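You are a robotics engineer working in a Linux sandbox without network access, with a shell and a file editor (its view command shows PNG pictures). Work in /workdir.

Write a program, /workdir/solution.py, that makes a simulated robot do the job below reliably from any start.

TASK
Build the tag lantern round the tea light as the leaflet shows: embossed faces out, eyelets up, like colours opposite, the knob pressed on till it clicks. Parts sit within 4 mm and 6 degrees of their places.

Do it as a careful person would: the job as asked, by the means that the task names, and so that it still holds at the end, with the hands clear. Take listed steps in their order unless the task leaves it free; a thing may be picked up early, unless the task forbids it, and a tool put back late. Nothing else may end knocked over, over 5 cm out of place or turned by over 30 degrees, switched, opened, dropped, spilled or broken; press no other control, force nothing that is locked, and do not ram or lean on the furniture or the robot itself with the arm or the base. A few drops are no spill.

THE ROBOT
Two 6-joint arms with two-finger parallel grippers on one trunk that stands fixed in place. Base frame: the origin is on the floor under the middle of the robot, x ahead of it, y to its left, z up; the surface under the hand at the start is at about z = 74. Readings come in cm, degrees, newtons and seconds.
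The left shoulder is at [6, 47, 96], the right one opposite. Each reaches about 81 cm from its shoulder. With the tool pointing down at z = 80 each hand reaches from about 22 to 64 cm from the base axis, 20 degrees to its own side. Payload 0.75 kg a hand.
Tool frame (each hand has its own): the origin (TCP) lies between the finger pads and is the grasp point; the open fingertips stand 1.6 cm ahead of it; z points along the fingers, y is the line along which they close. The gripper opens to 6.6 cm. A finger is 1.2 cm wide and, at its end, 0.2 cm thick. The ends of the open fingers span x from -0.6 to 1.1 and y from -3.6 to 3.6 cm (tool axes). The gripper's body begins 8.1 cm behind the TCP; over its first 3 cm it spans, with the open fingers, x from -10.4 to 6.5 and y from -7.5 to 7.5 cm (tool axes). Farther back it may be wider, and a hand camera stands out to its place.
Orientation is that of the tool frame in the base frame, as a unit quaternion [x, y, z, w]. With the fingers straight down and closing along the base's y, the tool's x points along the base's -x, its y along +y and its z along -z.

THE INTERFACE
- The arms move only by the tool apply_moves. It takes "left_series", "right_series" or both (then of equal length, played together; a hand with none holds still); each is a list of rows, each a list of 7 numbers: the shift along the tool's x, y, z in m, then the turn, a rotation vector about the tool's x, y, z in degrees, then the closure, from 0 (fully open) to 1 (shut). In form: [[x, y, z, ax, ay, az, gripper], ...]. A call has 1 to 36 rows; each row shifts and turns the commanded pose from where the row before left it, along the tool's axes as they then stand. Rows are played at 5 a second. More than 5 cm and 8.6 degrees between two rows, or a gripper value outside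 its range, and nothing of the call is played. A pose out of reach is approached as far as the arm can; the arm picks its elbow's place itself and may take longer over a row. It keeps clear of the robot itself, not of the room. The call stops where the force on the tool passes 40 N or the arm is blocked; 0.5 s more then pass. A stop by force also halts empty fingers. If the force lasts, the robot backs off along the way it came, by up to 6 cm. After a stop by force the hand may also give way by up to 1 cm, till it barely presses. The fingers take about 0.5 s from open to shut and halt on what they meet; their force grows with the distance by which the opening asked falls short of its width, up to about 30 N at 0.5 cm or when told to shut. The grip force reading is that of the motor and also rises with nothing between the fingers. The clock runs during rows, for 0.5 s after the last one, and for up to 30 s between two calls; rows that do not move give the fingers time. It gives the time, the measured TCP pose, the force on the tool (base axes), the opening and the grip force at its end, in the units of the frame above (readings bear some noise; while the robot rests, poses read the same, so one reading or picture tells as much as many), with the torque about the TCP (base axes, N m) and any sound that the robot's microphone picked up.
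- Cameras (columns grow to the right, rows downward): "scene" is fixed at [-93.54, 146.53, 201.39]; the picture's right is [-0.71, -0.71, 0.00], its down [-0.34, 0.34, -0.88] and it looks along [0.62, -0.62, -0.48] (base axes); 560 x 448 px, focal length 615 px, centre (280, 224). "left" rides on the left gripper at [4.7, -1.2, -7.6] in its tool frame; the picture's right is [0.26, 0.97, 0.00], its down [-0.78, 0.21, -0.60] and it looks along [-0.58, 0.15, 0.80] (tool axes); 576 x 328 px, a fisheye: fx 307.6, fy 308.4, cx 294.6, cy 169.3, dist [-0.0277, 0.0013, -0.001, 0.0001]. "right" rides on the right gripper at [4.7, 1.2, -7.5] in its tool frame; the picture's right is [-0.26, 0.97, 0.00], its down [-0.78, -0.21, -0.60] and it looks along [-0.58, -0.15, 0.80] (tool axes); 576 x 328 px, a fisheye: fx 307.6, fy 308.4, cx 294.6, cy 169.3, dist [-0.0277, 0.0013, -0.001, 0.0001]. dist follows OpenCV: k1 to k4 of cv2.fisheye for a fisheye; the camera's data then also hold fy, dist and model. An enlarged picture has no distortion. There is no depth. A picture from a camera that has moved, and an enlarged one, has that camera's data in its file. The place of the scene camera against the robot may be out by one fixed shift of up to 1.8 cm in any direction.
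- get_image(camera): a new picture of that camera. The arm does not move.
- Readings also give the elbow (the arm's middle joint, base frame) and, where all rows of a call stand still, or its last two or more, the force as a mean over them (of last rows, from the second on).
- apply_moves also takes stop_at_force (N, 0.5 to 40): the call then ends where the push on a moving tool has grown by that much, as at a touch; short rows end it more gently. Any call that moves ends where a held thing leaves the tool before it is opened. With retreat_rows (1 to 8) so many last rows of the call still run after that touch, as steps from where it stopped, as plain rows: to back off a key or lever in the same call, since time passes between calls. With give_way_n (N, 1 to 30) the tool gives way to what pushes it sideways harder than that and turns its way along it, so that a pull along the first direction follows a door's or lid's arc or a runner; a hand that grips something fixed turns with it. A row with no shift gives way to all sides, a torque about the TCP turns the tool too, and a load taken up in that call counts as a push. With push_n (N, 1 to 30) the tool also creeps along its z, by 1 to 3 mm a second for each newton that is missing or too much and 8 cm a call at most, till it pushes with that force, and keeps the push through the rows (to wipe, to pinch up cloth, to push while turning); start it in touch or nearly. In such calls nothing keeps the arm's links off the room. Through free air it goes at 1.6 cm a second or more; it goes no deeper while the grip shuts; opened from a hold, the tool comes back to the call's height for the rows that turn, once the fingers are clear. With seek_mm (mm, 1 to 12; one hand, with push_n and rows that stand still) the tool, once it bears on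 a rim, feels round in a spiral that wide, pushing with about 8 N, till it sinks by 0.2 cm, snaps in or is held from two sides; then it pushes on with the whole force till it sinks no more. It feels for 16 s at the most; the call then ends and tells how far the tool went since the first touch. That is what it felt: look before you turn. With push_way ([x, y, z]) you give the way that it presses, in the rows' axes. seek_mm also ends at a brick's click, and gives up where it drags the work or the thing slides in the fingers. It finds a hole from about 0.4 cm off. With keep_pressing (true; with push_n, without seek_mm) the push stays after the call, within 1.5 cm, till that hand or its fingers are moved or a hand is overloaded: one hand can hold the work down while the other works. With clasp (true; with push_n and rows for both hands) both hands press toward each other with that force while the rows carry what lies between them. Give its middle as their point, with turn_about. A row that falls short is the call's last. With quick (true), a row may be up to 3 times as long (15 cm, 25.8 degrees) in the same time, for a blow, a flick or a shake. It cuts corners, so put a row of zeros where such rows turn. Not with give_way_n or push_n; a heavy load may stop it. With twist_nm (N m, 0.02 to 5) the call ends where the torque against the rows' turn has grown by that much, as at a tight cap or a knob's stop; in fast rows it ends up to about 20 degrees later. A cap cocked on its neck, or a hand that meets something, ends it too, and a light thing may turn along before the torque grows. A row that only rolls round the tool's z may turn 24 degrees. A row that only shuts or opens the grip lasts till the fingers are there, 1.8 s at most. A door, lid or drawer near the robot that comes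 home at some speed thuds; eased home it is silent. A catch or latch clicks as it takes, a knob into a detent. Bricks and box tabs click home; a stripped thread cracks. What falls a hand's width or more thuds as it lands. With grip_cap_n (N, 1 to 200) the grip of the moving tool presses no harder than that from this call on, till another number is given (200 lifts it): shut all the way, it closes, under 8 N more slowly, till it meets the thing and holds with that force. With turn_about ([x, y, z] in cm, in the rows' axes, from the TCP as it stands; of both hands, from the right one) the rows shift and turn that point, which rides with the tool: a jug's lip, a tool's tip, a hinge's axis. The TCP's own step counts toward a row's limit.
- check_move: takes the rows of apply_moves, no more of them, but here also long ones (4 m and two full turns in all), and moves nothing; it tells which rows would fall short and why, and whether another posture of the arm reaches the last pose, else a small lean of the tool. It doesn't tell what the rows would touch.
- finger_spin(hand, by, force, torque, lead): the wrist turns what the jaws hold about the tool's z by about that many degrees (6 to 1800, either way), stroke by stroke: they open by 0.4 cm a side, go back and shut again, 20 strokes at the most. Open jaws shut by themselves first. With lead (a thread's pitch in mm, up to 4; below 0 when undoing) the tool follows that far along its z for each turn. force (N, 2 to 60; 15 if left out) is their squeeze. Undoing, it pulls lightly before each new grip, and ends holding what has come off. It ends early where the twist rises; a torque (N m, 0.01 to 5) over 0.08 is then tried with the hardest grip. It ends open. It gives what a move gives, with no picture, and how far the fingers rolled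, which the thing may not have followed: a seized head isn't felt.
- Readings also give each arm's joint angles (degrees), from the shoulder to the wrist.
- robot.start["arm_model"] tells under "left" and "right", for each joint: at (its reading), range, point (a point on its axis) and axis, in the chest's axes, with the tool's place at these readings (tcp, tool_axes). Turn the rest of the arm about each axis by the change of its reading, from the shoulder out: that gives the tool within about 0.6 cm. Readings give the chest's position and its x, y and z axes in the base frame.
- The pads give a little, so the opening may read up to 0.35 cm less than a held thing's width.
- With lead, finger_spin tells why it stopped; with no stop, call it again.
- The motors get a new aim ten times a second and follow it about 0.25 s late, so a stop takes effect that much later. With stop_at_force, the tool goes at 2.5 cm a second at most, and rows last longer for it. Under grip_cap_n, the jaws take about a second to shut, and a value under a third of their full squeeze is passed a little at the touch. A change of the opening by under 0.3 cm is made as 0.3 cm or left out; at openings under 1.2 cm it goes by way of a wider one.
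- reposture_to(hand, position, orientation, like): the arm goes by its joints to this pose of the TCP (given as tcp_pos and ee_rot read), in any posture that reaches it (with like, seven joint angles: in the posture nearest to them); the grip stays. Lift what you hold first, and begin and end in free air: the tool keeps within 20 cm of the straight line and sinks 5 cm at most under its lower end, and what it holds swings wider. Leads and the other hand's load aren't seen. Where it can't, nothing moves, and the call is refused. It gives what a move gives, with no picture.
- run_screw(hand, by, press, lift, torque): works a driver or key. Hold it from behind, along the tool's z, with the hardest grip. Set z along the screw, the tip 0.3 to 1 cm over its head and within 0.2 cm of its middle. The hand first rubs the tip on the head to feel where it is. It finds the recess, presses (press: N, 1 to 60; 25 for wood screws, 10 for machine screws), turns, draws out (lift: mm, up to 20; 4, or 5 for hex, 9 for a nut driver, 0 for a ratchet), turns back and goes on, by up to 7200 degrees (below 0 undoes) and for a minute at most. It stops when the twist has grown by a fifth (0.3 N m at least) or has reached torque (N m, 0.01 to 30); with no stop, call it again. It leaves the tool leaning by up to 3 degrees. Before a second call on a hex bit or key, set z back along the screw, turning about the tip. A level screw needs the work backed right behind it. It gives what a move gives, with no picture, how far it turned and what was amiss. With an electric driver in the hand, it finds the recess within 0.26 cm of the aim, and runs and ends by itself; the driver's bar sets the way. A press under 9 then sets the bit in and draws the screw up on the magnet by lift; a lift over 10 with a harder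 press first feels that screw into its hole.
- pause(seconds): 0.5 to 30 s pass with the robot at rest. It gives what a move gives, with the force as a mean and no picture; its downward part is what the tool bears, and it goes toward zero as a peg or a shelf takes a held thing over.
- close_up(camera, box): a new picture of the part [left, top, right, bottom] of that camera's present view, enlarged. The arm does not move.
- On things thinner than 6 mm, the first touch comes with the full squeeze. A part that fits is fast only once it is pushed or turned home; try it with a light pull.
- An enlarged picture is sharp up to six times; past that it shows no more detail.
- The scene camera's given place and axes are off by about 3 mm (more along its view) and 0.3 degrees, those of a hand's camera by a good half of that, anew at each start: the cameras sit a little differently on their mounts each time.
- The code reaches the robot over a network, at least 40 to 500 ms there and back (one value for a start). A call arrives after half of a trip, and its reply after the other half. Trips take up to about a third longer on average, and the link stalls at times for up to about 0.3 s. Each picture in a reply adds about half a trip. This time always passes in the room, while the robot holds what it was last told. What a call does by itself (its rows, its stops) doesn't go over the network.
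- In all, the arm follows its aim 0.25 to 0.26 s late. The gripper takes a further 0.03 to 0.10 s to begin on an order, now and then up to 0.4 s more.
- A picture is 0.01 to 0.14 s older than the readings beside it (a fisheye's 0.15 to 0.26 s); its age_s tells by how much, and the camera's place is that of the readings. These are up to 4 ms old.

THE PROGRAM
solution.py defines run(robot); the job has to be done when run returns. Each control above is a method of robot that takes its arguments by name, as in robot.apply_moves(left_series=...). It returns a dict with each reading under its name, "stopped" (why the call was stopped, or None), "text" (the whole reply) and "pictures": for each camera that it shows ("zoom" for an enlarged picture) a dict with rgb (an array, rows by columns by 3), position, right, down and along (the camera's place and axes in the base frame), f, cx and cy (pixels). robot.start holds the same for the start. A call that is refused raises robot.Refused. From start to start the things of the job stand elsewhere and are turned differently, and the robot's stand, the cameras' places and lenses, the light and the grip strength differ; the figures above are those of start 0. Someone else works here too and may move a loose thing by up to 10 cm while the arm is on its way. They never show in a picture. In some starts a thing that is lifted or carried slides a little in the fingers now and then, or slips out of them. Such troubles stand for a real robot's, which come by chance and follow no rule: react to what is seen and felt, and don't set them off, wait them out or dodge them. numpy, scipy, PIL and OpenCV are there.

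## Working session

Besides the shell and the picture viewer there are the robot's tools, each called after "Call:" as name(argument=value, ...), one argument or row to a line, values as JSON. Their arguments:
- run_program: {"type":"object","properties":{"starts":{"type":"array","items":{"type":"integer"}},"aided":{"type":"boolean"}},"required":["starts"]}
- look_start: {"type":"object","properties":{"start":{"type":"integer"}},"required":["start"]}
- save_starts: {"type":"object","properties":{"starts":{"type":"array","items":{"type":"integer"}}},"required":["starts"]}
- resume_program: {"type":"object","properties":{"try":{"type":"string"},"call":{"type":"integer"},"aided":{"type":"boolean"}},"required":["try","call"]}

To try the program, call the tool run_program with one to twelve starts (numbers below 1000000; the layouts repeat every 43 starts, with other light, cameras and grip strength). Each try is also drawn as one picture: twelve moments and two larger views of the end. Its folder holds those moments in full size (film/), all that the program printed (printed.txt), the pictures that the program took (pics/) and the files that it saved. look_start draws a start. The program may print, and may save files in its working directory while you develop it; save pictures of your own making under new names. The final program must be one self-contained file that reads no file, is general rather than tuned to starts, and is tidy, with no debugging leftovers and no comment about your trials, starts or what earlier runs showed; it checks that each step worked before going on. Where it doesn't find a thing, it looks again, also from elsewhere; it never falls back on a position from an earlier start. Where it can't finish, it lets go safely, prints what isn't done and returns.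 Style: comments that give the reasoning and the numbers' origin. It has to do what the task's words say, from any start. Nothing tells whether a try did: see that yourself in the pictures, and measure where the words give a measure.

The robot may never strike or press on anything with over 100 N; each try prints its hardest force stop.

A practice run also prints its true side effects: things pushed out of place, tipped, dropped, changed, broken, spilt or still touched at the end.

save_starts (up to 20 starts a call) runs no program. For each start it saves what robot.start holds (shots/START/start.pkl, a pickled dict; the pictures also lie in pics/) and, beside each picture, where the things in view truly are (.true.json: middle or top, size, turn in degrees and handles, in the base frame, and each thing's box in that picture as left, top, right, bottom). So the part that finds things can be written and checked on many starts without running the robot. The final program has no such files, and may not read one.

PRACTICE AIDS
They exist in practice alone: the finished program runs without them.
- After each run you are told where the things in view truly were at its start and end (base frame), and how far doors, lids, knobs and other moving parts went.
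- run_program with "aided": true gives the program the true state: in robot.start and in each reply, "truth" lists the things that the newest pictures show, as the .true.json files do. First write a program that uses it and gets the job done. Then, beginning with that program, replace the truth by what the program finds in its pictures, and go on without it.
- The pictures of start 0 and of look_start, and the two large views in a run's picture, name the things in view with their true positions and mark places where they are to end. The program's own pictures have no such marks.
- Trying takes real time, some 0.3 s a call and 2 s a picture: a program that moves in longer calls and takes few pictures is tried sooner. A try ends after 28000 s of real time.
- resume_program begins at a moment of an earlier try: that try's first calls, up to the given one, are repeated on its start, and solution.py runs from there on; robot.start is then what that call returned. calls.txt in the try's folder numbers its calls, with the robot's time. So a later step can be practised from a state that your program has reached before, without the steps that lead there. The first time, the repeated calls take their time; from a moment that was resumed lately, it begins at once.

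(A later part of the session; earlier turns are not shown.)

```bash
cd /workdir && dev/make.sh && awk 'length>120' solution.py && cp -r src src_056 && sed -n 1,330p src/p55_survey.py
```

```text
2455 solution.py


# ======================================================================================
# The survey: the arms' offsets, and where the parts lie.
# ======================================================================================

GRID_STEP = 0.5
GRID = np.stack(np.meshgrid(np.arange(24, 68, GRID_STEP), np.arange(-62, 54, GRID_STEP), indexing="ij"), -1)


def around(place, radius):
    return np.linalg.norm(GRID - place[:2], axis=-1) < radius


def patches(views, test, width, heights, known=()):
    """A map of the table: how much each place looks like a patch of that colour and width."""
    total, count = np.zeros((2, GRID[..., 0].size))
    for view, z in itertools.product(views, heights):
        points = np.c_[GRID.reshape(-1, 2), np.full(len(total), z)]
        seen = view.sees(points, known)
        if seen.any():
            total[seen] += test(view.colours(view.project(points[seen])))
            count[seen] += 1
    share = (total / (count + 0.3 * len(heights))).reshape(GRID.shape[:2])
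    inner, outer = (cv2.blur(share, (2 * int(size / GRID_STEP / 2) + 1,) * 2) for size in (0.8 * width, width + 5))
    return inner - outer


def peaks(score, count, least=0.05):
    """The best places on a map, 4 cm or more apart."""
    score, found = score.copy(), []
    while len(found) < count and score.max() > least:
        found.append(GRID[np.unravel_index(score.argmax(), score.shape)])
        score[around(found[-1], 4)] = 0
    return found


def board_pose(score, places):
    """The pose of a board that puts all its places on high spots of a map."""
    best = -np.inf, None
    for yaw in range(-30, 31, 2):
        steps = np.round(np.array(places) @ turn([0, 0, yaw])[:2, :2].T / GRID_STEP).astype(int)
        total = sum(np.roll(np.sqrt(score.clip(0)), -step, (0, 1)) for step in steps)
        if total.max() > best[0]:
            best = total.max(), upright([*GRID[np.unravel_index(total.argmax(), total.shape)], BOARD_Z], yaw)
    return best[1]


def axis_turns(tilts, apart, yaws=(0,)):
    """Turns that tilt the z axis by these angles, in directions about `apart` degrees from each other."""
    return [turn(tilt * heading(way)) @ turn([0, 0, yaw]) for tilt in tilts for yaw in yaws
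            for way in np.linspace(0, 360, max(1, round(360 * np.sin(tilt * RAD) / apart)), endpoint=False)]


# How a loose part shows from afar (colour, width, height), and how it may lie: the height of its
# origin over the ground, the turns to try, and the doubt of its pose round each of them.
Look = collections.namedtuple("Look", "test width height origin turns doubt")
QUARTER = axis_turns((0,), 360, range(0, 90, 15))
LOOKS = {FOOT: Look(is_dark_wood, 10, 76.0, FOOT_HEIGHT, QUARTER, (0.7, 0.7, 1.2, 3, 3, 6)),
         FRAME: Look(is_dark_wood, 9, 76.3, 0.7, QUARTER, (0.7, 0.7, 0.6, 6, 6, 6)),
         ROOF: Look(is_red_copper, 8, 76.5, 1.3, QUARTER, (0.7, 0.7, 0.6, 7, 7, 6)),
         TEA_LIGHT: Look(is_pale, 3.8, 76.0, 0.2, axis_turns((0, 15, 30), 20), (0.7, 0.7, 0.4, 7, 7, 6)),
         KNOB: Look(is_jet, 2, 75.6, 1.05, axis_turns(range(0, 181, 30), 30), (0.7, 0.7, 0.25, 10, 10, 6))}
# A part that has fallen may lean on something, or lie on its side; the roof then rests at 131 degrees.
WIDE = (0.9, 0.9, 0.9, 9, 9, 9)
TUMBLED = {FRAME: Look(is_dark_wood, 8, 78.0, 3.0, axis_turns((25, 50, 75), 25, (0, 30, 60)), WIDE),
           ROOF: Look(is_red_copper, 7, 78.5, 3.3, axis_turns((25, 50, 75, 105, 131), 25, (0, 30, 60)), WIDE),
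           TEA_LIGHT: Look(is_pale, 3.4, 76.2, 1.9, axis_turns((60, 90, 120, 150), 25), (0.7, 0.7, 0.7, 9, 9, 6))}
ENOUGH_SUPPORT = 0.55


class Survey(Cell):
    def __init__(self, robot):
        super().__init__(robot)
        self.foot, self.tea_light = Body(np.eye(4), FOOT, name="foot"), Body(np.eye(4), TEA_LIGHT, name="tea light")
        self.frame, self.roof = Body(np.eye(4), FRAME, name="frame"), Body(np.eye(4), ROOF, name="roof")
        self.knob = Body(np.eye(4), KNOB, name="knob")
        self.posts, self.tags = [], []

    def survey(self):
        # Until the parts are known, the hands keep above all that may stand on the table, and off the shelf.
        unknown = Body(np.eye(4), make_blocks(((25, 70), (-55, 45), (70, 90)), ((63, 90), (-30, 30), (70, 102)),
                                              ((51, 100), (51, 110), (60, 112))))
        self.furniture.append(unknown)
        self.find_mount(self.left)
        self.find_mount(self.right)
        self.calibrate()
        left, right = self.overlook(self.left), self.overlook(self.right)
        self.posts = self.find_board(self.left, left, POST_BOARD, POST_PLACES, {POST: is_jet})
        self.tags = self.find_board(self.right, right, TAG_BOARD, TAG_PLACES, {PINK_TAG: is_pink, TEAL_TAG: is_teal})
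        # From the tag board's middle, the table begins 20 cm nearer. The leaflet begins 15 cm or more farther
        # and leans back by 29 degrees; the shelf begins 11 cm farther and 89 cm to the left.
        x, y, _ = self.tags[0].parent.at
        leaflet = np.vstack([box_corners((x + front, x + 45), (-60, 30), (z,)) for front, z in ((15, 74), (29.5, 101))])
        shelf = make_blocks(((x + 10.5, 100), (y + 88, 110), (60, 112)))
        self.furniture += [Body(np.eye(4), Shape().solid(leaflet, edges=False)), Body(np.eye(4), shelf)]
        self.furniture.remove(unknown)
        self.table_front = x - 19
        self.open_table = (GRID[..., 0] > self.table_front) & ((GRID[..., 0] < x + 16) | (GRID[..., 1] > 30))
        self.find(self.left, self.frame, left)
        self.find(self.left, self.tea_light, left)
        self.find(self.right, self.roof, right)

    def park(self, arm):
        side = np.sign(arm.shoulder[1])
        aside = tool([32, 40 * side, 105], -20 * side)
        try:
            self.travel(arm, aside)
        except Trouble:
            self.draw_clear(arm)
            self.travel(arm, aside)

    def find_mount(self, arm):
        """A hand's camera may sit 6 mm off its given place, which is more than some grips are deep.
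        Its own fingertips show by how much; if their background is poor, it looks again elsewhere."""
        fingers = Body(np.eye(4), make_fingertips(arm.reading("opening")))
        for _ in range(2):
            view = self.picture(arm)
            view.blockers, view.camera = [], Body(arm.mount, doubt=(0.15, 0.15, 0.3, 0.17, 0.17, 0.17))
            if Fit([view], [fingers], [view.camera]).run().support()[0] > 0.7:
                arm.mount = view.camera.T
                return arm.refresh()
            self.park(arm)

    def calibrate(self):
        """Each joint truly stands some degrees off its reading. Both hands look at the foot from
        three sides; the offsets are those under which it is one foot, lying flat on the table."""
        for _ in range(3):
            sightings = []
            for arm in (self.left, self.right):
                arm.offsets, arm.doubt = np.zeros(6), RAW_DOUBT
            for arm in (self.left, self.right):
                self.park(self.other(arm))
                for slant, swing in ((35, 0), (50, 25), (40, -25)):
                    self.sight_foot(arm, slant, swing, bool(sightings))
                    sightings.append((arm, arm.joints(), inverse(self.foot.T) @ arm.hand.world))
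                    misfit = self.solve_offsets(sightings)
            # If the foot was moved meanwhile, the sightings don't agree.
            if misfit < 4:
                self.left.doubt = self.right.doubt = HAND_DOUBT
                self.things.append(self.foot)
                return
        raise Trouble("the arms' offsets could not be measured")

    def sight_foot(self, arm, slant, swing, known):
        """Lays the foot on a picture, with the hand taken to be where it is believed. A finger or the
        picture's edge may cut it off, so the likeliest patch gets a second look that is aimed at it."""
        look = LOOKS[FOOT]
        for spot in [self.foot.at[:2]] * known + [(46, -3), (37, -3), (55, -3), (42, 8), (42, -14)]:
            with contextlib.suppress(Trouble):  # a spot may be out of this arm's sight
                for _ in range(2):
                    points = np.r_[spot, look.height] + square_stack((6, 0))
                    azimuth = bearing(spot - arm.shoulder[:2]) + swing
                    self.travel(arm, self.viewpoint(arm, points, 30, slant, [azimuth]), 3)
                    score = patches([self.overview(arm)], look.test, look.width, [look.height])
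                    places = peaks(score * (np.abs(GRID[..., 1]) < 22), 2)
                    for place in places:
                        # The foot's edges all show, 0.9 of them or so. From a patch whose middle is 3 cm
                        # off, half of them may fit; the search is then made again from there.
                        share, view = self.examine(arm, self.foot, look, place)
                        if share > 0.75 or self.try_turns([view], self.foot, look, self.foot.at) > 0.75:
                            return
                    if not places:
                        break
                    spot = places[0]
        raise Lost(self.foot)

    def solve_offsets(self, sightings):
        """Fits the offsets and the foot's place; returns the largest misfit, in units of the usual one."""
        def foot_at(x):
            return upright([x[12], x[13], TABLE_Z + FOOT_HEIGHT], x[14])

        def misfits(x):
            found = []
            for arm, joints, from_foot in sightings:
                hand = arm.kinematics.forward(joints + (x[:6] if arm is self.left else x[6:12]))
                quarter = 90 * np.round((yaw_of(hand @ inverse(from_foot)) - x[14]) / 90)
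                found.append(difference(hand, foot_at(x) @ upright((0, 0, 0), quarter) @ from_foot))
            return np.r_[(np.array(found) / [0.2, 0.2, 0.3, 0.3, 0.3, 0.3]).ravel(), x[:12] / 4]

        guess = np.r_[self.left.offsets, self.right.offsets, self.foot.at[:2], yaw_of(self.foot.T)]
        fit = least_squares(misfits, guess)
        self.left.offsets, self.right.offsets, self.foot.T = fit.x[:6], fit.x[6:12], foot_at(fit.x)
        return np.abs(fit.fun).max()

    def overview(self, arm):
        """The camera's whole view; the hands count as a little larger than they are, lest they pass for parts."""
        view = self.picture(arm)
        own = Body(arm.hand.T, make_hand(round(arm.reading("opening"), 1), 0.3))
        view.blockers = [own] + [Body(T, shape) for shape, T in self.other(arm).bodies()]
        return view

    def overlook(self, arm, again=0):
        """Four views of the arm's half of the table, of which the fingers hide much; `again`, from other places."""
        side, views = np.sign(arm.shoulder[1]), []
        self.park(self.other(arm))
        places = ((8, -20), (15, 0), (27, 0), (41, -15)), ((8, 0), (12, -35), (22, 20), (46, -30))
        for y, swing in places[again % 2]:
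            with contextlib.suppress(Trouble):  # the other views may do
                self.travel(arm, tool((34 + 6 * again, y * side, 101), swing * side, -12 + 8 * again * (y < 16)), 3)
                views.append(self.overview(arm))
        return views

    def find_board(self, arm, views, shape, places, kinds):
        """Finds a board by the four parts that stand on it, and returns those."""
        for again in range(1, 4):
            maps = {kind: patches(views, test, 2, (78, 80.5, 83)) for kind, test in kinds.items()}
            guess = board_pose(sum(maps.values()), places)
            board = Body(guess, shape, doubt=(0.7, 0.7, 0.02, 0.05, 0.05, 3), name="board")
            parts = []
            for x, y in places:
                near = around(apply(board.T, [x, y, 0]), 1.5)
                kind = max(maps, key=lambda kind: maps[kind][near].sum())
                parts.append(Body(upright((x, y, 0), 180), kind, board, name="post" if kind is POST else "tag"))
            self.things += [board] + parts
            points = np.vstack([apply(part.world, part.shape.corners) for part in parts])
            self.park(self.other(arm))
            self.travel(arm, self.viewpoint(arm, points, 34, 45, [yaw_of(board.T)]), 3)
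            fit = Fit([self.picture(arm, points, 2)], parts, [board]).search().run()
            if min(fit.support(part)[0] for part in parts) > 0.25:
                return parts
            del self.things[-5:]
            views = self.overlook(arm, again % 3)
        raise Trouble(f"the {parts[0].name}s are nowhere to be seen")

    def ground(self, place):
        """The height of the table or board at a place."""
        boards = [body for body in self.things if body.name == "board"]
        on_board = any(np.abs(apply(inverse(board.T), [*place[:2], 0])[:2]).max() < 13 for board in boards)
        return BOARD_Z if on_board else TABLE_Z

    def examine(self, arm, part, look, place):
        """Lays a part, turned every way it may lie, on an enlarged picture of a place."""
        half = 0.6 * look.width
        view = self.picture(arm, np.r_[place, look.height] + square_stack((half, -1), (half, 2)), 1.5)
        part.parent = None
        return self.try_turns([view], part, look, [*place, self.ground(place) + look.origin]), view

    def try_turns(self, views, part, look, at):
        part.doubt = np.array(look.doubt, float)
        return best_of(part, [pose(at, R) for R in look.turns],
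                       lambda: Fit(views, [part], [part]).search().search(0.4).polish((5, 3)).merit(10, 40))

    def find(self, arm, part, views=None):
        """Finds a loose part: first its colour from afar, then its edges from two sides."""
        if part.name in ("post", "tag") and self.look_again(arm, part):
            return self.things.append(part)
        if part.shape not in LOOKS:
            raise Trouble(f"the {part.name} no longer stands, and can't be picked up lying flat")
        usual, other = LOOKS[part.shape], self.other(arm)
        tumbled = TUMBLED.get(part.shape, usual)
        hope = 1.0 * (self.open_table & ~around(self.foot.at, 6))
        for arm, again, look in ((arm, 0, usual), (arm, 1, usual), (other, 0, usual), (arm, 0, tumbled),
                                 (other, 0, tumbled), (arm, 2, usual), (other, 1, usual), (arm, 1, tumbled)):
            score = patches(views or self.overlook(arm, again), look.test, look.width, [look.height], self.things)
            views = None
            hope.flat[(score * (hope > 0)).argmax()] = 1  # the likeliest place gets a look in every round
            for place in peaks(score * hope, 3):
                with contextlib.suppress(Trouble):  # a place may be out of this arm's sight
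                    if self.inspect(arm, part, look, place):
                        return self.things.append(part)
                hope[around(place, 3)] *= 0.4  # so that others get their turn
        raise Trouble(f"the {part.name} is nowhere to be seen")

    def forget(self, part):
        self.things = [body for body in self.things if body is not part]
        part.attach(None)

    def look_again(self, arm, part):
        """Whether a part shows, from some two sides, about where it was thought to stand."""
        points, believed = outline(part), part.T
        sight = [(body.shape, body.world) for body in self.things]
        self.park(self.other(arm))
        for swings in ((40, -40), (10, -65), (65, -10)):
            views = []
            for azimuth in bearing(part.at - arm.shoulder) + np.array(swings):
                self.travel(arm, self.viewpoint(arm, points, 28, 50, [azimuth], [(part.shape, part.world)], sight))
                views.append(self.picture(arm, points, 1.5))
            part.doubt = np.array([0.7, 0.7, 0.7, 3, 3, 4])
            Fit(views, [part], [part]).run()
            fit = Fit(views, [part], [part] + [view.camera.parent for view in views]).search(0.3).polish()
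            if fit.support()[0] > 0.8 * ENOUGH_SUPPORT:
                return True
            part.T = believed
        return False

    def inspect(self, arm, part, look, place):
        """Whether a part lies at a place: what looks like it from one side must also do so from a second.
        Where these two don't agree, it looks from two other sides."""
        points = np.r_[place, look.height] + square_stack((0.4 * look.width, 0))
        radial = bearing(points[0] - arm.shoulder)
        sight = [(body.shape, body.world) for body in self.things if body is not part]
        self.park(self.other(arm))
        # The part may reach 7 cm above the table, and so may others that are yet to be found.
        low = [(make_blocks(((20, 70), (-62, 50), (70, 81))), np.eye(4))]
        distance = 15 + look.width
        for swing in (25, -35):
            self.travel(arm, self.viewpoint(arm, points, distance, 35, [radial + swing], low, sight), 3)
            share, first = self.examine(arm, part, look, place)
            if share < 0.8 * ENOUGH_SUPPORT:
                return False
            self.travel(arm, self.viewpoint(arm, points, distance, 55, [radial - swing], low, sight), 3)
            second = self.picture(arm, apply(part.world, part.shape.corners), 1.5)
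            # One picture tells a tilt poorly, and the second is lined up by it; so a poor fit is made again.
            for enough in (0.7, ENOUGH_SUPPORT):
                Fit([second], [part], [arm.hand]).search(1.5).search(0.4)
                self.try_turns([first, second], part, look, part.at)
                fit = Fit([first, second], [part], [part, first.camera.parent, arm.hand]).search(0.3).polish()
                if fit.support()[0] > enough:
                    return True
        return False
```

```bash
cd /workdir && cat src/p00_head.py src/p60_job.py
```

```text
"""Builds the tag lantern round the tea light, in the leaflet's order: foot, tea light, four posts,
two pink tags, two teal tags, frame, roof, knob.

The fits are tight (0.6 mm for a tag) and the arms are soft, with readings that are some millimetres
and degrees off. So nothing rests on a reading alone: edge models of the parts are laid on enlarged
pictures, one hand carries a part while the other watches it, and only the last millimetres are gone
blind. The left hand sets tea light, posts and frame; the right hand sets tags, roof and knob.

Sizes of parts, boards and hands are measured from pictures, unless the robot's data give them.
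"""


# ======================================================================================
# Grips and seats. A grip is the tool's pose in the part's frame.
# ======================================================================================

def tips(at, toward, lean, roll=0.0):
    """The tool's pose with the middle between the fingers' ends at a point."""
    return tool(at, toward, lean, roll) @ pose([-np.mean(FINGER_END[0]), 0, -FINGER_END[2]])


def low_tips(at, toward, lean):
    """The same with the fingers' lower corners at that point's height."""
    return tips(at + np.ptp(FINGER_END[0]) / 2 * np.sin(lean * RAD) * UP, toward, lean)


def foot_grips():
    """One finger in the recess, the other against a side or, if need be, a corner."""
    for side, lean, way in itertools.product(range(0, 360, 45), (0, 15, 30, 40), (90, -90)):
        outside = 5.0 if side % 90 == 0 else 7.0
        middle = heading(side) * (outside + 1.9) / 2 - (RECESS_DEPTH - 0.05) * UP
        yield (lean / 40) ** 2 + (side % 90 > 0), low_tips(middle, side + way, lean), outside - 1.9


def tea_light_grips(leans=(0, 15, 30, 45)):
    """From above, the fingers keep off the foot; from the side, they end 6 mm past the middle of its wall."""
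    for toward, lean in itertools.product(range(0, 360, 20), leans):
        from_side = tips(0.85 * UP, toward, lean) @ pose([0, 0, 0.6])
        yield abs(lean - 15) / 40, from_side if lean > 45 else low_tips(1.05 * UP, toward, lean), 3.8


def post_grips():
    """The more the hand leans, the lower it must grip for its camera to see the post's lower end."""
    for toward, (lean, height) in itertools.product(range(0, 360, 90), ((10, 8.5), (20, 6.2), (30, 4.7), (40, 3.7))):
        yield abs(lean - 20) / 40, tool(height * UP, toward, lean), 1.6


def tag_grips():
    """By the faces, near the top, so that the fingers end between the posts."""
    for toward, lean, roll in itertools.product((90, -90), (0, 10, 20, 30), (0, 180)):
        if lean or not roll:
            yield lean / 30, tips((TAG_HEIGHT - 2.3) * UP + heading(toward) * lean / 40, toward, lean, roll), 0.2


def frame_grips():
    """Across one of the four bars."""
    for side, lean, way in itertools.product(range(0, 360, 90), (0, 15, 30, 40), (90, -90)):
        middle = 3.35 * heading(side) + heading(side + way) * lean / 60 + 0.25 * UP
        yield abs(lean - 15) / 50, low_tips(middle, side + way, lean), 2.3


def roof_grips(leans=(0, 10, 20, 30, 40)):
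    """By the cupola; past 70 degrees the fingers must lie higher to clear the slope."""
    for toward, lean in itertools.product(range(0, 360, 90), leans):
        yield lean / 50, low_tips((2.2 + max(0, lean - 70) / 35) * UP, toward, lean), 2.85


def knob_grips(leans=(0, 10, 20, 30)):
    """Across the ball, square to its axis; the fingers end 0.5 cm past its middle."""
    for toward, lean in itertools.product(range(0, 360, 30), leans):
        yield abs(wrap(lean, 180)) / 30, tips(0.2 * UP, toward, lean) @ pose([0, 0, 0.5]), 2.0


def resting(shape, R, spot):
    """The pose of a shape that is turned by R and lies on the ground with its middle over a spot."""
    middle, corners = R @ (shape.low + shape.high) / 2, shape.corners @ R.T
    return pose(spot - np.r_[middle[:2], corners[:, 2].min()], R)


def any_lean(grips, leans):
    """Grips at any of these leans, all at the same cost."""
    return lambda: ((0, *rest) for _, *rest in grips(leans))


# For laying a part down anew: its grips, and the tilts at which it may be let go, with their costs.
# Up to 40 degrees, the roof and the tea light settle upright by themselves.
TURNING = {KNOB: (any_lean(knob_grips, range(-170, 181, 10)), {0: 0, 10: 0.5, 90: 5, 100: 5.5}),
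           TEA_LIGHT: (lambda: tea_light_grips(range(0, 121, 15)), {0: 0, 20: 4, 40: 6}),
           ROOF: (lambda: roof_grips(range(0, 91, 10)), {0: 0, 20: 4, 40: 6}),
           POST: (post_grips, {0: 0}), FRAME: (frame_grips, {0: 0})}


def entering(seat, low, height, inset=0.0, tilt=0.0):
    """A part's pose on the way to its seat. Its point `low` is `height` above its place and drawn
    `inset` toward the middle, and the part is tilted so that this point goes in first."""
    outward = np.sign(low) * [1, 1, 0]
    return seat @ pose(low - inset * outward + height * UP, turn(np.cross(UP, outward) * tilt)) @ pose(-low)


def splayed(post, tag):
    """Poses of a post that leans away from a tag by all of its play, which is about 2.3 degrees."""
    away = bearing(post[:3, 3] - tag[:3, 3])
    return [pose(post[:3, 3], turn(2.3 * heading(away + 90 + aside)) @ post[:3, :3]) for aside in (-25, 0, 25)]


def spun(T, step):
    return [T @ upright((0, 0, 0), yaw) for yaw in range(0, 360, step)]


def in_view(arm, points):
    local = apply(inverse(arm.camera.world), points)
    pixels = project(arm.lens, local)
    return points[(local[:, 2] > 1) & ((pixels > 6) & (pixels < HAND_PICTURE - 6)).all(1)]


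def outline(*bodies):
    return np.vstack([apply(body.world, body.shape.dots) for body in bodies])


def open_for(width):
    """Fingers that come at a part leave it 0.9 cm on either side."""
    return round(min(width + 1.8, 6.5), 1)


def stand_off(part, grip, opening):
    """How far behind a grip the open fingers are well clear of the part, though 1 cm out."""
    for back in (6, 8, 10):
        if gap_between(make_hand(opening), grip @ pose([0, 0, -back]), part.shape, np.eye(4)) > 1.6:
            return back
    return 11


# ======================================================================================
# Handling: taking a part, measuring it over its seat, letting go.
# ======================================================================================

class Hands(Survey):
    def __init__(self, robot):
        super().__init__(robot)
        self.built, self.seats = [self.foot], {}
        self.worker = self.right  # the arm that last reached for something
        self.laid = []  # poses in which the part in hand has been laid before, and so of no help

    @property
    def landmarks(self):
        """What gives the lantern's place best: tags mirror their surroundings, and hide the tea light."""
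        return [body for body in self.built if body.shape in (FOOT, POST, FRAME, ROOF)]

    def free_arms(self, usual):
        """The arms that may go on with a part: the one that holds it, or else both, the usual one first."""
        return [self.worker] if self.worker.held else [usual, self.other(usual)]

    def plan(self, arm, part, grips, seats, rise, without=()):
        """The grip, its width and the seat that suit best, or None. `seats` gives (cost, pose)
        pairs for a grip, and the part must come from `rise` above its seat."""
        obstacles = self.obstacles(arm, [part, *without])

        def options():
            for cost, grip, width in [(0, inverse(arm.pads.T @ part.T), arm.reading("opening"))] if arm.held else grips:
                T, opening, shut = part.world @ grip, open_for(width), round(width, 1)
                taking = [] if arm.held else [(T, opening), (shifted(T, 4 * UP), shut),
                                              (T @ pose([0, 0, -stand_off(part, grip, opening)]), opening)]
                if taking and (T[2, 2] > -0.3 or not self.choose(arm, [(0, taking, True)], obstacles)):
                    continue
                for more, seat in seats(grip):
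                    T, loose = seat @ grip, round(min(width + 1.2, 6.5), 1)
                    if T[2, 2] < -0.3:
                        leaving = [(T, loose), (T @ pose([0, 0, -5]), loose), (shifted(T, rise * UP), shut)]
                        yield cost + more, taking + leaving, grip, width, seat

        return self.choose(arm, options(), obstacles)

    def take(self, arm, part, grip, width):
        """Comes at a part along the fingers, looking twice on the way, and shuts them on it."""
        self.worker = arm
        arm.grip(open_for(width))
        far = stand_off(part, grip, open_for(width))
        # A tag hardly shows edge-on, so the first look at it is from before its face.
        aside = 4.0 * part.world[:3, 0] * (part.name == "tag")
        self.travel(arm, shifted(part.world @ grip @ pose([0, 0, -far]), aside))
        on_board = part.parent is not None and part.parent.name == "board"
        views, free = [], [part, part.parent] if on_board else [part]
        part.doubt = np.array([0.05, 0.05, 0.02, 0.7, 0.7, 1.5] if on_board else [0.3, 0.3, 0.15, 2, 2, 3])
        for way, enough in (((far, far - 3.5), 0.35), ((0,), 0.2)):
            for view in views:  # so short a move is read to about 0.5 mm, which joins the views
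                view.camera.parent.attach(arm.hand)
                view.camera.parent.doubt = np.array([0.05, 0.05, 0.05, 0.2, 0.2, 0.2])
            views.append(self.picture(arm, in_view(arm, outline(part)), 1.2))
            fit = Fit(views, [part], free + [view.camera.parent for view in views])
            fit.run() if len(views) == 1 else fit.search(0.3).polish()
            if Fit(views[-1:], [part], free).support()[0] < enough:
                raise Lost(part)
            arm.correct(arm.hand.T)
            arm.line(*[part.world @ grip @ pose([0, 0, -back]) for back in way])
        arm.settle(part.world @ grip, 0.1)
        if not width - 0.5 < arm.grip(0) < width + 0.35:
            raise Lost(part)
        arm.hold(part, grip)

    def lift(self, arm):
        """Straight up, until the part is clear of its holder, in which it may rub."""
        part, obstacles = arm.held, self.obstacles(arm)
        clear = (up for up in range(3, 14) if self.room([(part.shape, shifted(part.world, up * UP))], obstacles) > 0.5)
        arm.line(shifted(arm.pose(), next(clear, 4) * UP), step=0.8, free=False)
        arm.line(shifted(arm.pose(), UP))

    def let_go(self, arm):
        arm.release()
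        arm.grip(min(arm.reading("opening") + 1.3, 6.5))
        arm.line(arm.pose() @ pose([0, 0, -5]), step=1.0)

    def back_off(self, arm):
        """Out of whatever the hand was doing: upward with what it holds, else back along the open fingers."""
        if not arm.held:
            arm.grip(min(arm.reading("opening") + 1.5, 6.5))
        for _ in range(5):
            T = shifted(arm.pose(), 3 * UP) if arm.held else arm.pose() @ pose([0, 0, -4])
            if self.room(arm.bodies(), self.obstacles(arm)) > 2 or arm.posture(T) is None:
                return
            arm.line(T, step=0.8, free=False)

    def spare_spots(self, arm, part, radius, shun):
        """Free places to lay a part down, flat for 4 cm round, near it and at the arm's easiest reach.
        A hand needs 13 cm to work round the lantern, and round whatever else is to be shunned."""
        disc = Shape().solid(round_stack((radius + 1, 0.3), (radius + 1, 3), sides=12), edges=False)
        obstacles, spots = self.obstacles(arm, [part]), []
        for x, y in itertools.product(np.arange(self.table_front + radius + 4, 60, 3), range(-47, 44, 3)):
            heights = {self.ground(point) for point in circle(min(radius + 1, 4), 0, (x, y), 8)}
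            spot = np.array([x, y, max(heights)])
            if len(heights) == 1 and self.room([(disc, pose(spot))], obstacles, 0.1) > 0.1:
                crowding = sum(max(0, 13 + radius + 4 * (body is self.foot) - np.linalg.norm((spot - body.at)[:2]))
                               for body in (self.foot, *shun))
                reach = abs(np.linalg.norm((spot - arm.shoulder)[:2]) - 42)
                spots.append((np.linalg.norm(spot - part.at) / 3 + reach + 3 * crowding, spot))
        return [spot for _, spot in sorted(spots, key=lambda rated: rated[0])[:8]]

    def lay_anew(self, user, part, shun=()):
        """Lays a part where and how the arm that is to use it takes it more easily: upright if it will
        stand so, else lying with its lower end away from the shoulder, since a hand leans best that way,
        and 45 degrees outward, since a lean straight ahead would straighten the wrist."""
        if part.name == "tag":
            return self.regrip_tag(user, part)
        grips, tilts = TURNING[part.shape]
        if part.shape is KNOB and not self.worker.held:  # it is round, so any grip whose closing line is level will do
            part.T = pose(part.at, turn([0, 0, bearing(part.T[:3, 2])]) @ turn([0, tilt_of(part.T), 0]))
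        size, outward = part.shape.high - part.shape.low, 45 * np.sign(user.shoulder[1])
        spots = {tilt: self.spare_spots(user, part, np.linalg.norm(size if tilt else size[:2]) / 2, shun)
                 for tilt in tilts}

        def seats(grip):
            level = turn([0, 0, 90 - bearing(grip[:3, 1])])
            for (tilt, cost), yaw, way in itertools.product(tilts.items(), range(0, 360, 30), (1, -1)):
                R = turn([0, 0, yaw]) @ turn([0, way * tilt, 0]) @ level
                for rank, spot in enumerate(spots[tilt] if tilt or way > 0 else []):
                    astray = abs(wrap(bearing(-R[:, 2]) - bearing(spot - user.shoulder) - outward)) * (tilt > 45)
                    tried = any(np.linalg.norm(T[:3, 3] - spot) < 7 and T[:3, 2] @ R[:, 2] > 0.9 for T in self.laid)
                    yield cost + astray / 20 + rank / 20 + 3 * tried, resting(part.shape, R, spot)

        for arm in self.free_arms(user):
            plan = self.plan(arm, part, grips(), seats, 3)
            if plan:
                break
        else:
            raise Trouble(f"no grip on the {part.name} is free and within reach")
        grip, width, seat = plan
        self.park(self.other(arm))
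        if not arm.held:
            self.take(arm, part, grip, width)
            self.lift(arm)
        self.set_down(arm, seat)
        self.let_go(arm)
        self.laid.append(seat)
        if tilt_of(seat) < 1:
            part.T = upright([*part.at[:2], seat[2, 3]], yaw_of(part.T))
        elif not self.inspect(arm, part, LOOKS[part.shape], part.middle[:2]):
            raise Lost(part)

    def regrip_tag(self, arm, tag):
        """A tag won't stand alone. If the grip on it is awkward it is set on its edge, where it leans on
        the loosened fingers while they turn upright along it, and shut again."""
        if not arm.held:
            raise Trouble("no grip on the tag is free and within reach")
        old = inverse(arm.pads.T @ tag.T)
        new = min((grip for cost, grip, _ in tag_grips() if cost == 0), key=lambda grip: np.linalg.norm(grip - old))
        seats = [(rank / 20, upright(spot, yaw)) for rank, spot in enumerate(self.spare_spots(arm, tag, 4, []))
                 for yaw in range(0, 360, 20)]
        plans = [(cost, [(shifted(seat @ grip, up * UP), 1.2) for grip in (old, new) for up in (0, 3)], seat)
                 for cost, seat in seats]
        seat, = self.choose(arm, plans, self.obstacles(arm)) or [None]
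        if seat is None:
            raise Trouble("there is no place to take the tag anew")
        self.park(self.other(arm))
        self.set_down(arm, seat)
        arm.release()
        arm.grip(0.7)
        arm.line(seat @ new, step=0.4)
        if arm.grip(0) < 0.05:
            raise Lost(tag)
        arm.hold(tag, new)
        arm.line(shifted(arm.pose(), 3 * UP))

    def set_down(self, arm, seat):
        """Brings the held part to rest on the ground; the last 2.5 mm are the arm's doubt of its height."""
        self.travel(arm, arm.carrying(shifted(seat, 3 * UP)))
        arm.line(arm.carrying(shifted(seat, 0.4 * UP)), step=0.6)
        arm.line(arm.carrying(shifted(seat, -0.25 * UP)), step=0.25, free=False)

    def put_down(self, arm):
        """Sets a held part down just as it is held, on a free spot if there's a way to one."""
        part = arm.held
        if part is None:
            return
        for spot in self.spare_spots(arm, part, np.linalg.norm(part.shape.high - part.shape.low) / 2, []):
            with contextlib.suppress(Trouble):
                if arm.held:
                    self.set_down(arm, resting(part.shape, part.world[:3, :3], spot))
                break
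        self.let_go(arm)

    def pictures(self, arm, focus):
        """Two enlarged pictures: the focus with what surrounds it, and the focus alone."""
        wide = outline(*self.built, *[arm.held for arm in (self.left, self.right) if arm.held])
        wide = np.vstack([focus, wide[np.linalg.norm(wide - focus.mean(0), axis=1) < 9]])
        return [self.picture(arm, points) for points in (in_view(arm, wide), in_view(arm, focus)) if len(points) > 1]

    def watch(self, arm, focus, slant, azimuths, stations):
        """Sends the other hand to look at the focus, out of the way of this one's `stations`.
        From 20 cm, some 8 cm show between its fingers; the roof is wider."""
        other = self.other(arm)
        extra = [body for T in stations for body in arm.bodies(arm.reach(T))]
        sight = [(body.shape, body.world) for body in self.things if body is not self.foot] + arm.bodies()[:2]
        distance = 24 if arm.held.shape is ROOF else 20
        self.travel(other, self.viewpoint(other, focus, distance, slant, azimuths, extra, sight))

    def side_views(self, other, focus):
        """Pictures by the watching hand, laid on the lantern, which a touch may have shifted a little."""
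        views, foot = self.pictures(other, focus), self.foot
        foot.doubt = np.array([0.3, 0.3, 0, 0, 0, 1.2])
        free = [foot, other.hand] + [body for body in (self.frame, self.roof) if body in self.built]
        start, tries = [body.T for body in free], []
        for scale in (1.3, 3, 0.7, 5):
            Fit(views, self.landmarks, free[:2]).search(scale).run()
            tries.append((Fit(views, self.landmarks, free).polish().support()[0], [body.T for body in free]))
            put(free, start)
            if tries[-1][0] > 0.8:
                break
        share, poses = max(tries, key=lambda tried: tried[0])
        if share < 0.45:
            raise Lost(foot)
        put(free, poses)
        other.correct(other.hand.T)
        return views

    def measure(self, arm, base, focus, pushed=False):
        """Finds the held part against the `base` that is to take it, in the pictures of both hands.

        Posts stand all but straight, unless the part may have `pushed` them aside."""
        held, other, loose = arm.held, self.other(arm), [body for body in base if body is not self.foot]
        put(self.seats, self.seats.values())
        side, own = self.side_views(other, focus), self.pictures(arm, focus)
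        views, both = own + side, self.landmarks + [held]
        start = arm.hand.T, arm.pads.T
        for scale in (1, 3):  # the wider search is for a part that has slid in the fingers
            arm.hand.T, arm.pads.T = start
            Fit(own, [held], [arm.pads]).search(scale).search(0.3).polish()
            Fit(views, both, [arm.hand]).search(1.6).search(0.4)
            Fit(views, [held], [arm.pads]).search(0.7 * scale).polish()
            for body in loose:
                if pushed or body.shape is not POST:
                    seat = self.seats[body]
                    starts = [seat] + (splayed(seat, inverse(self.foot.world) @ held.world) if pushed else [])
                    best_of(body, starts, lambda: Fit(views, [body], [body]).search(2).search(1).polish().support()[0])
            fit = Fit(views, both, [arm.pads, arm.hand, other.hand] + loose).polish((6, 4, 3, 3))
            if fit.support(held)[0] > 0.45:
                arm.correct(arm.hand.T)
                return fit
        arm.hand.T, arm.pads.T = start
        raise Lost(held)

    def find_in_hand(self, arm):
        """The held part has swung in the fingers. The other hand looks at it from the side, and
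        every pivot about the line on which they close is tried."""
        part, other = arm.held, self.other(arm)
        middle = np.array([0.3, 0, 0.8])  # of the pads
        pivots = [pose(middle, turn([0, angle, 0])) @ pose(-middle) for angle in range(-60, 61, 10)]
        points = np.vstack([apply(arm.pose() @ pivot @ part.T, part.shape.dots) for pivot in pivots[3:10:3]])[::5]
        sight = [(body.shape, body.world) for body in self.things if body is not part]
        azimuths = bearing(arm.pose()[:3, 1]) + np.array([20, -20, 160, -160])
        self.travel(other, self.viewpoint(other, points, 26, 65, azimuths, sight=sight))
        views = [self.picture(hand, in_view(hand, points), 1.5) for hand in (arm, other)]
        start = other.hand.T

        def attempt():
            merit = Fit(views, [part], [arm.pads, other.hand]).search(2.5).run().merit(20, 80)
            other.hand.T = start
            return merit

        best_of(arm.pads, pivots, attempt)

    def line_up(self, arm, goal, points, within):
        """Hovers 3 mm over a pose of the held part; tells whether a dip of the shoulder alone would now
        bring its `points` there `within` so many cm along its x and y. Elbow and wrist stick and then
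        jump by 1 or 2 mm: it takes some tries, and while the part goes in they had better rest."""
        grip, middle = arm.pads.T @ arm.held.T, points.mean(0)
        z, point = apply(goal, middle)[2], apply(grip, middle)
        aim = arm.dipped(arm.reach(arm.carrying(goal)), point, z + 0.3)
        rested = False
        for attempt in range(24):
            joints = arm.joints()
            miss = apply(inverse(goal) @ arm.pose(arm.dipped(joints, point, z)) @ grip, points) - points
            high_enough = 0.1 < apply(arm.pose(), point)[2] - z < 0.6
            good = high_enough and (np.abs(miss[:, :2]) < np.add(within, 0.003 * attempt)).all()
            if good and rested:
                return True
            rested = good
            arm.follow([joints if good else np.r_[aim[0], joints[1], aim[2:]] if high_enough else aim])
        return False

    def dip(self, arm, depth):
        """Lowers the held part by the shoulder alone."""
        point = (arm.pads.T @ arm.held.T)[:3, 3]
        joints, z = arm.joints(), arm.held.at[2]
        arm.follow([arm.dipped(joints, point, z - depth * part) for part in (0.25, 0.5, 0.75, 1)], free=False)
```

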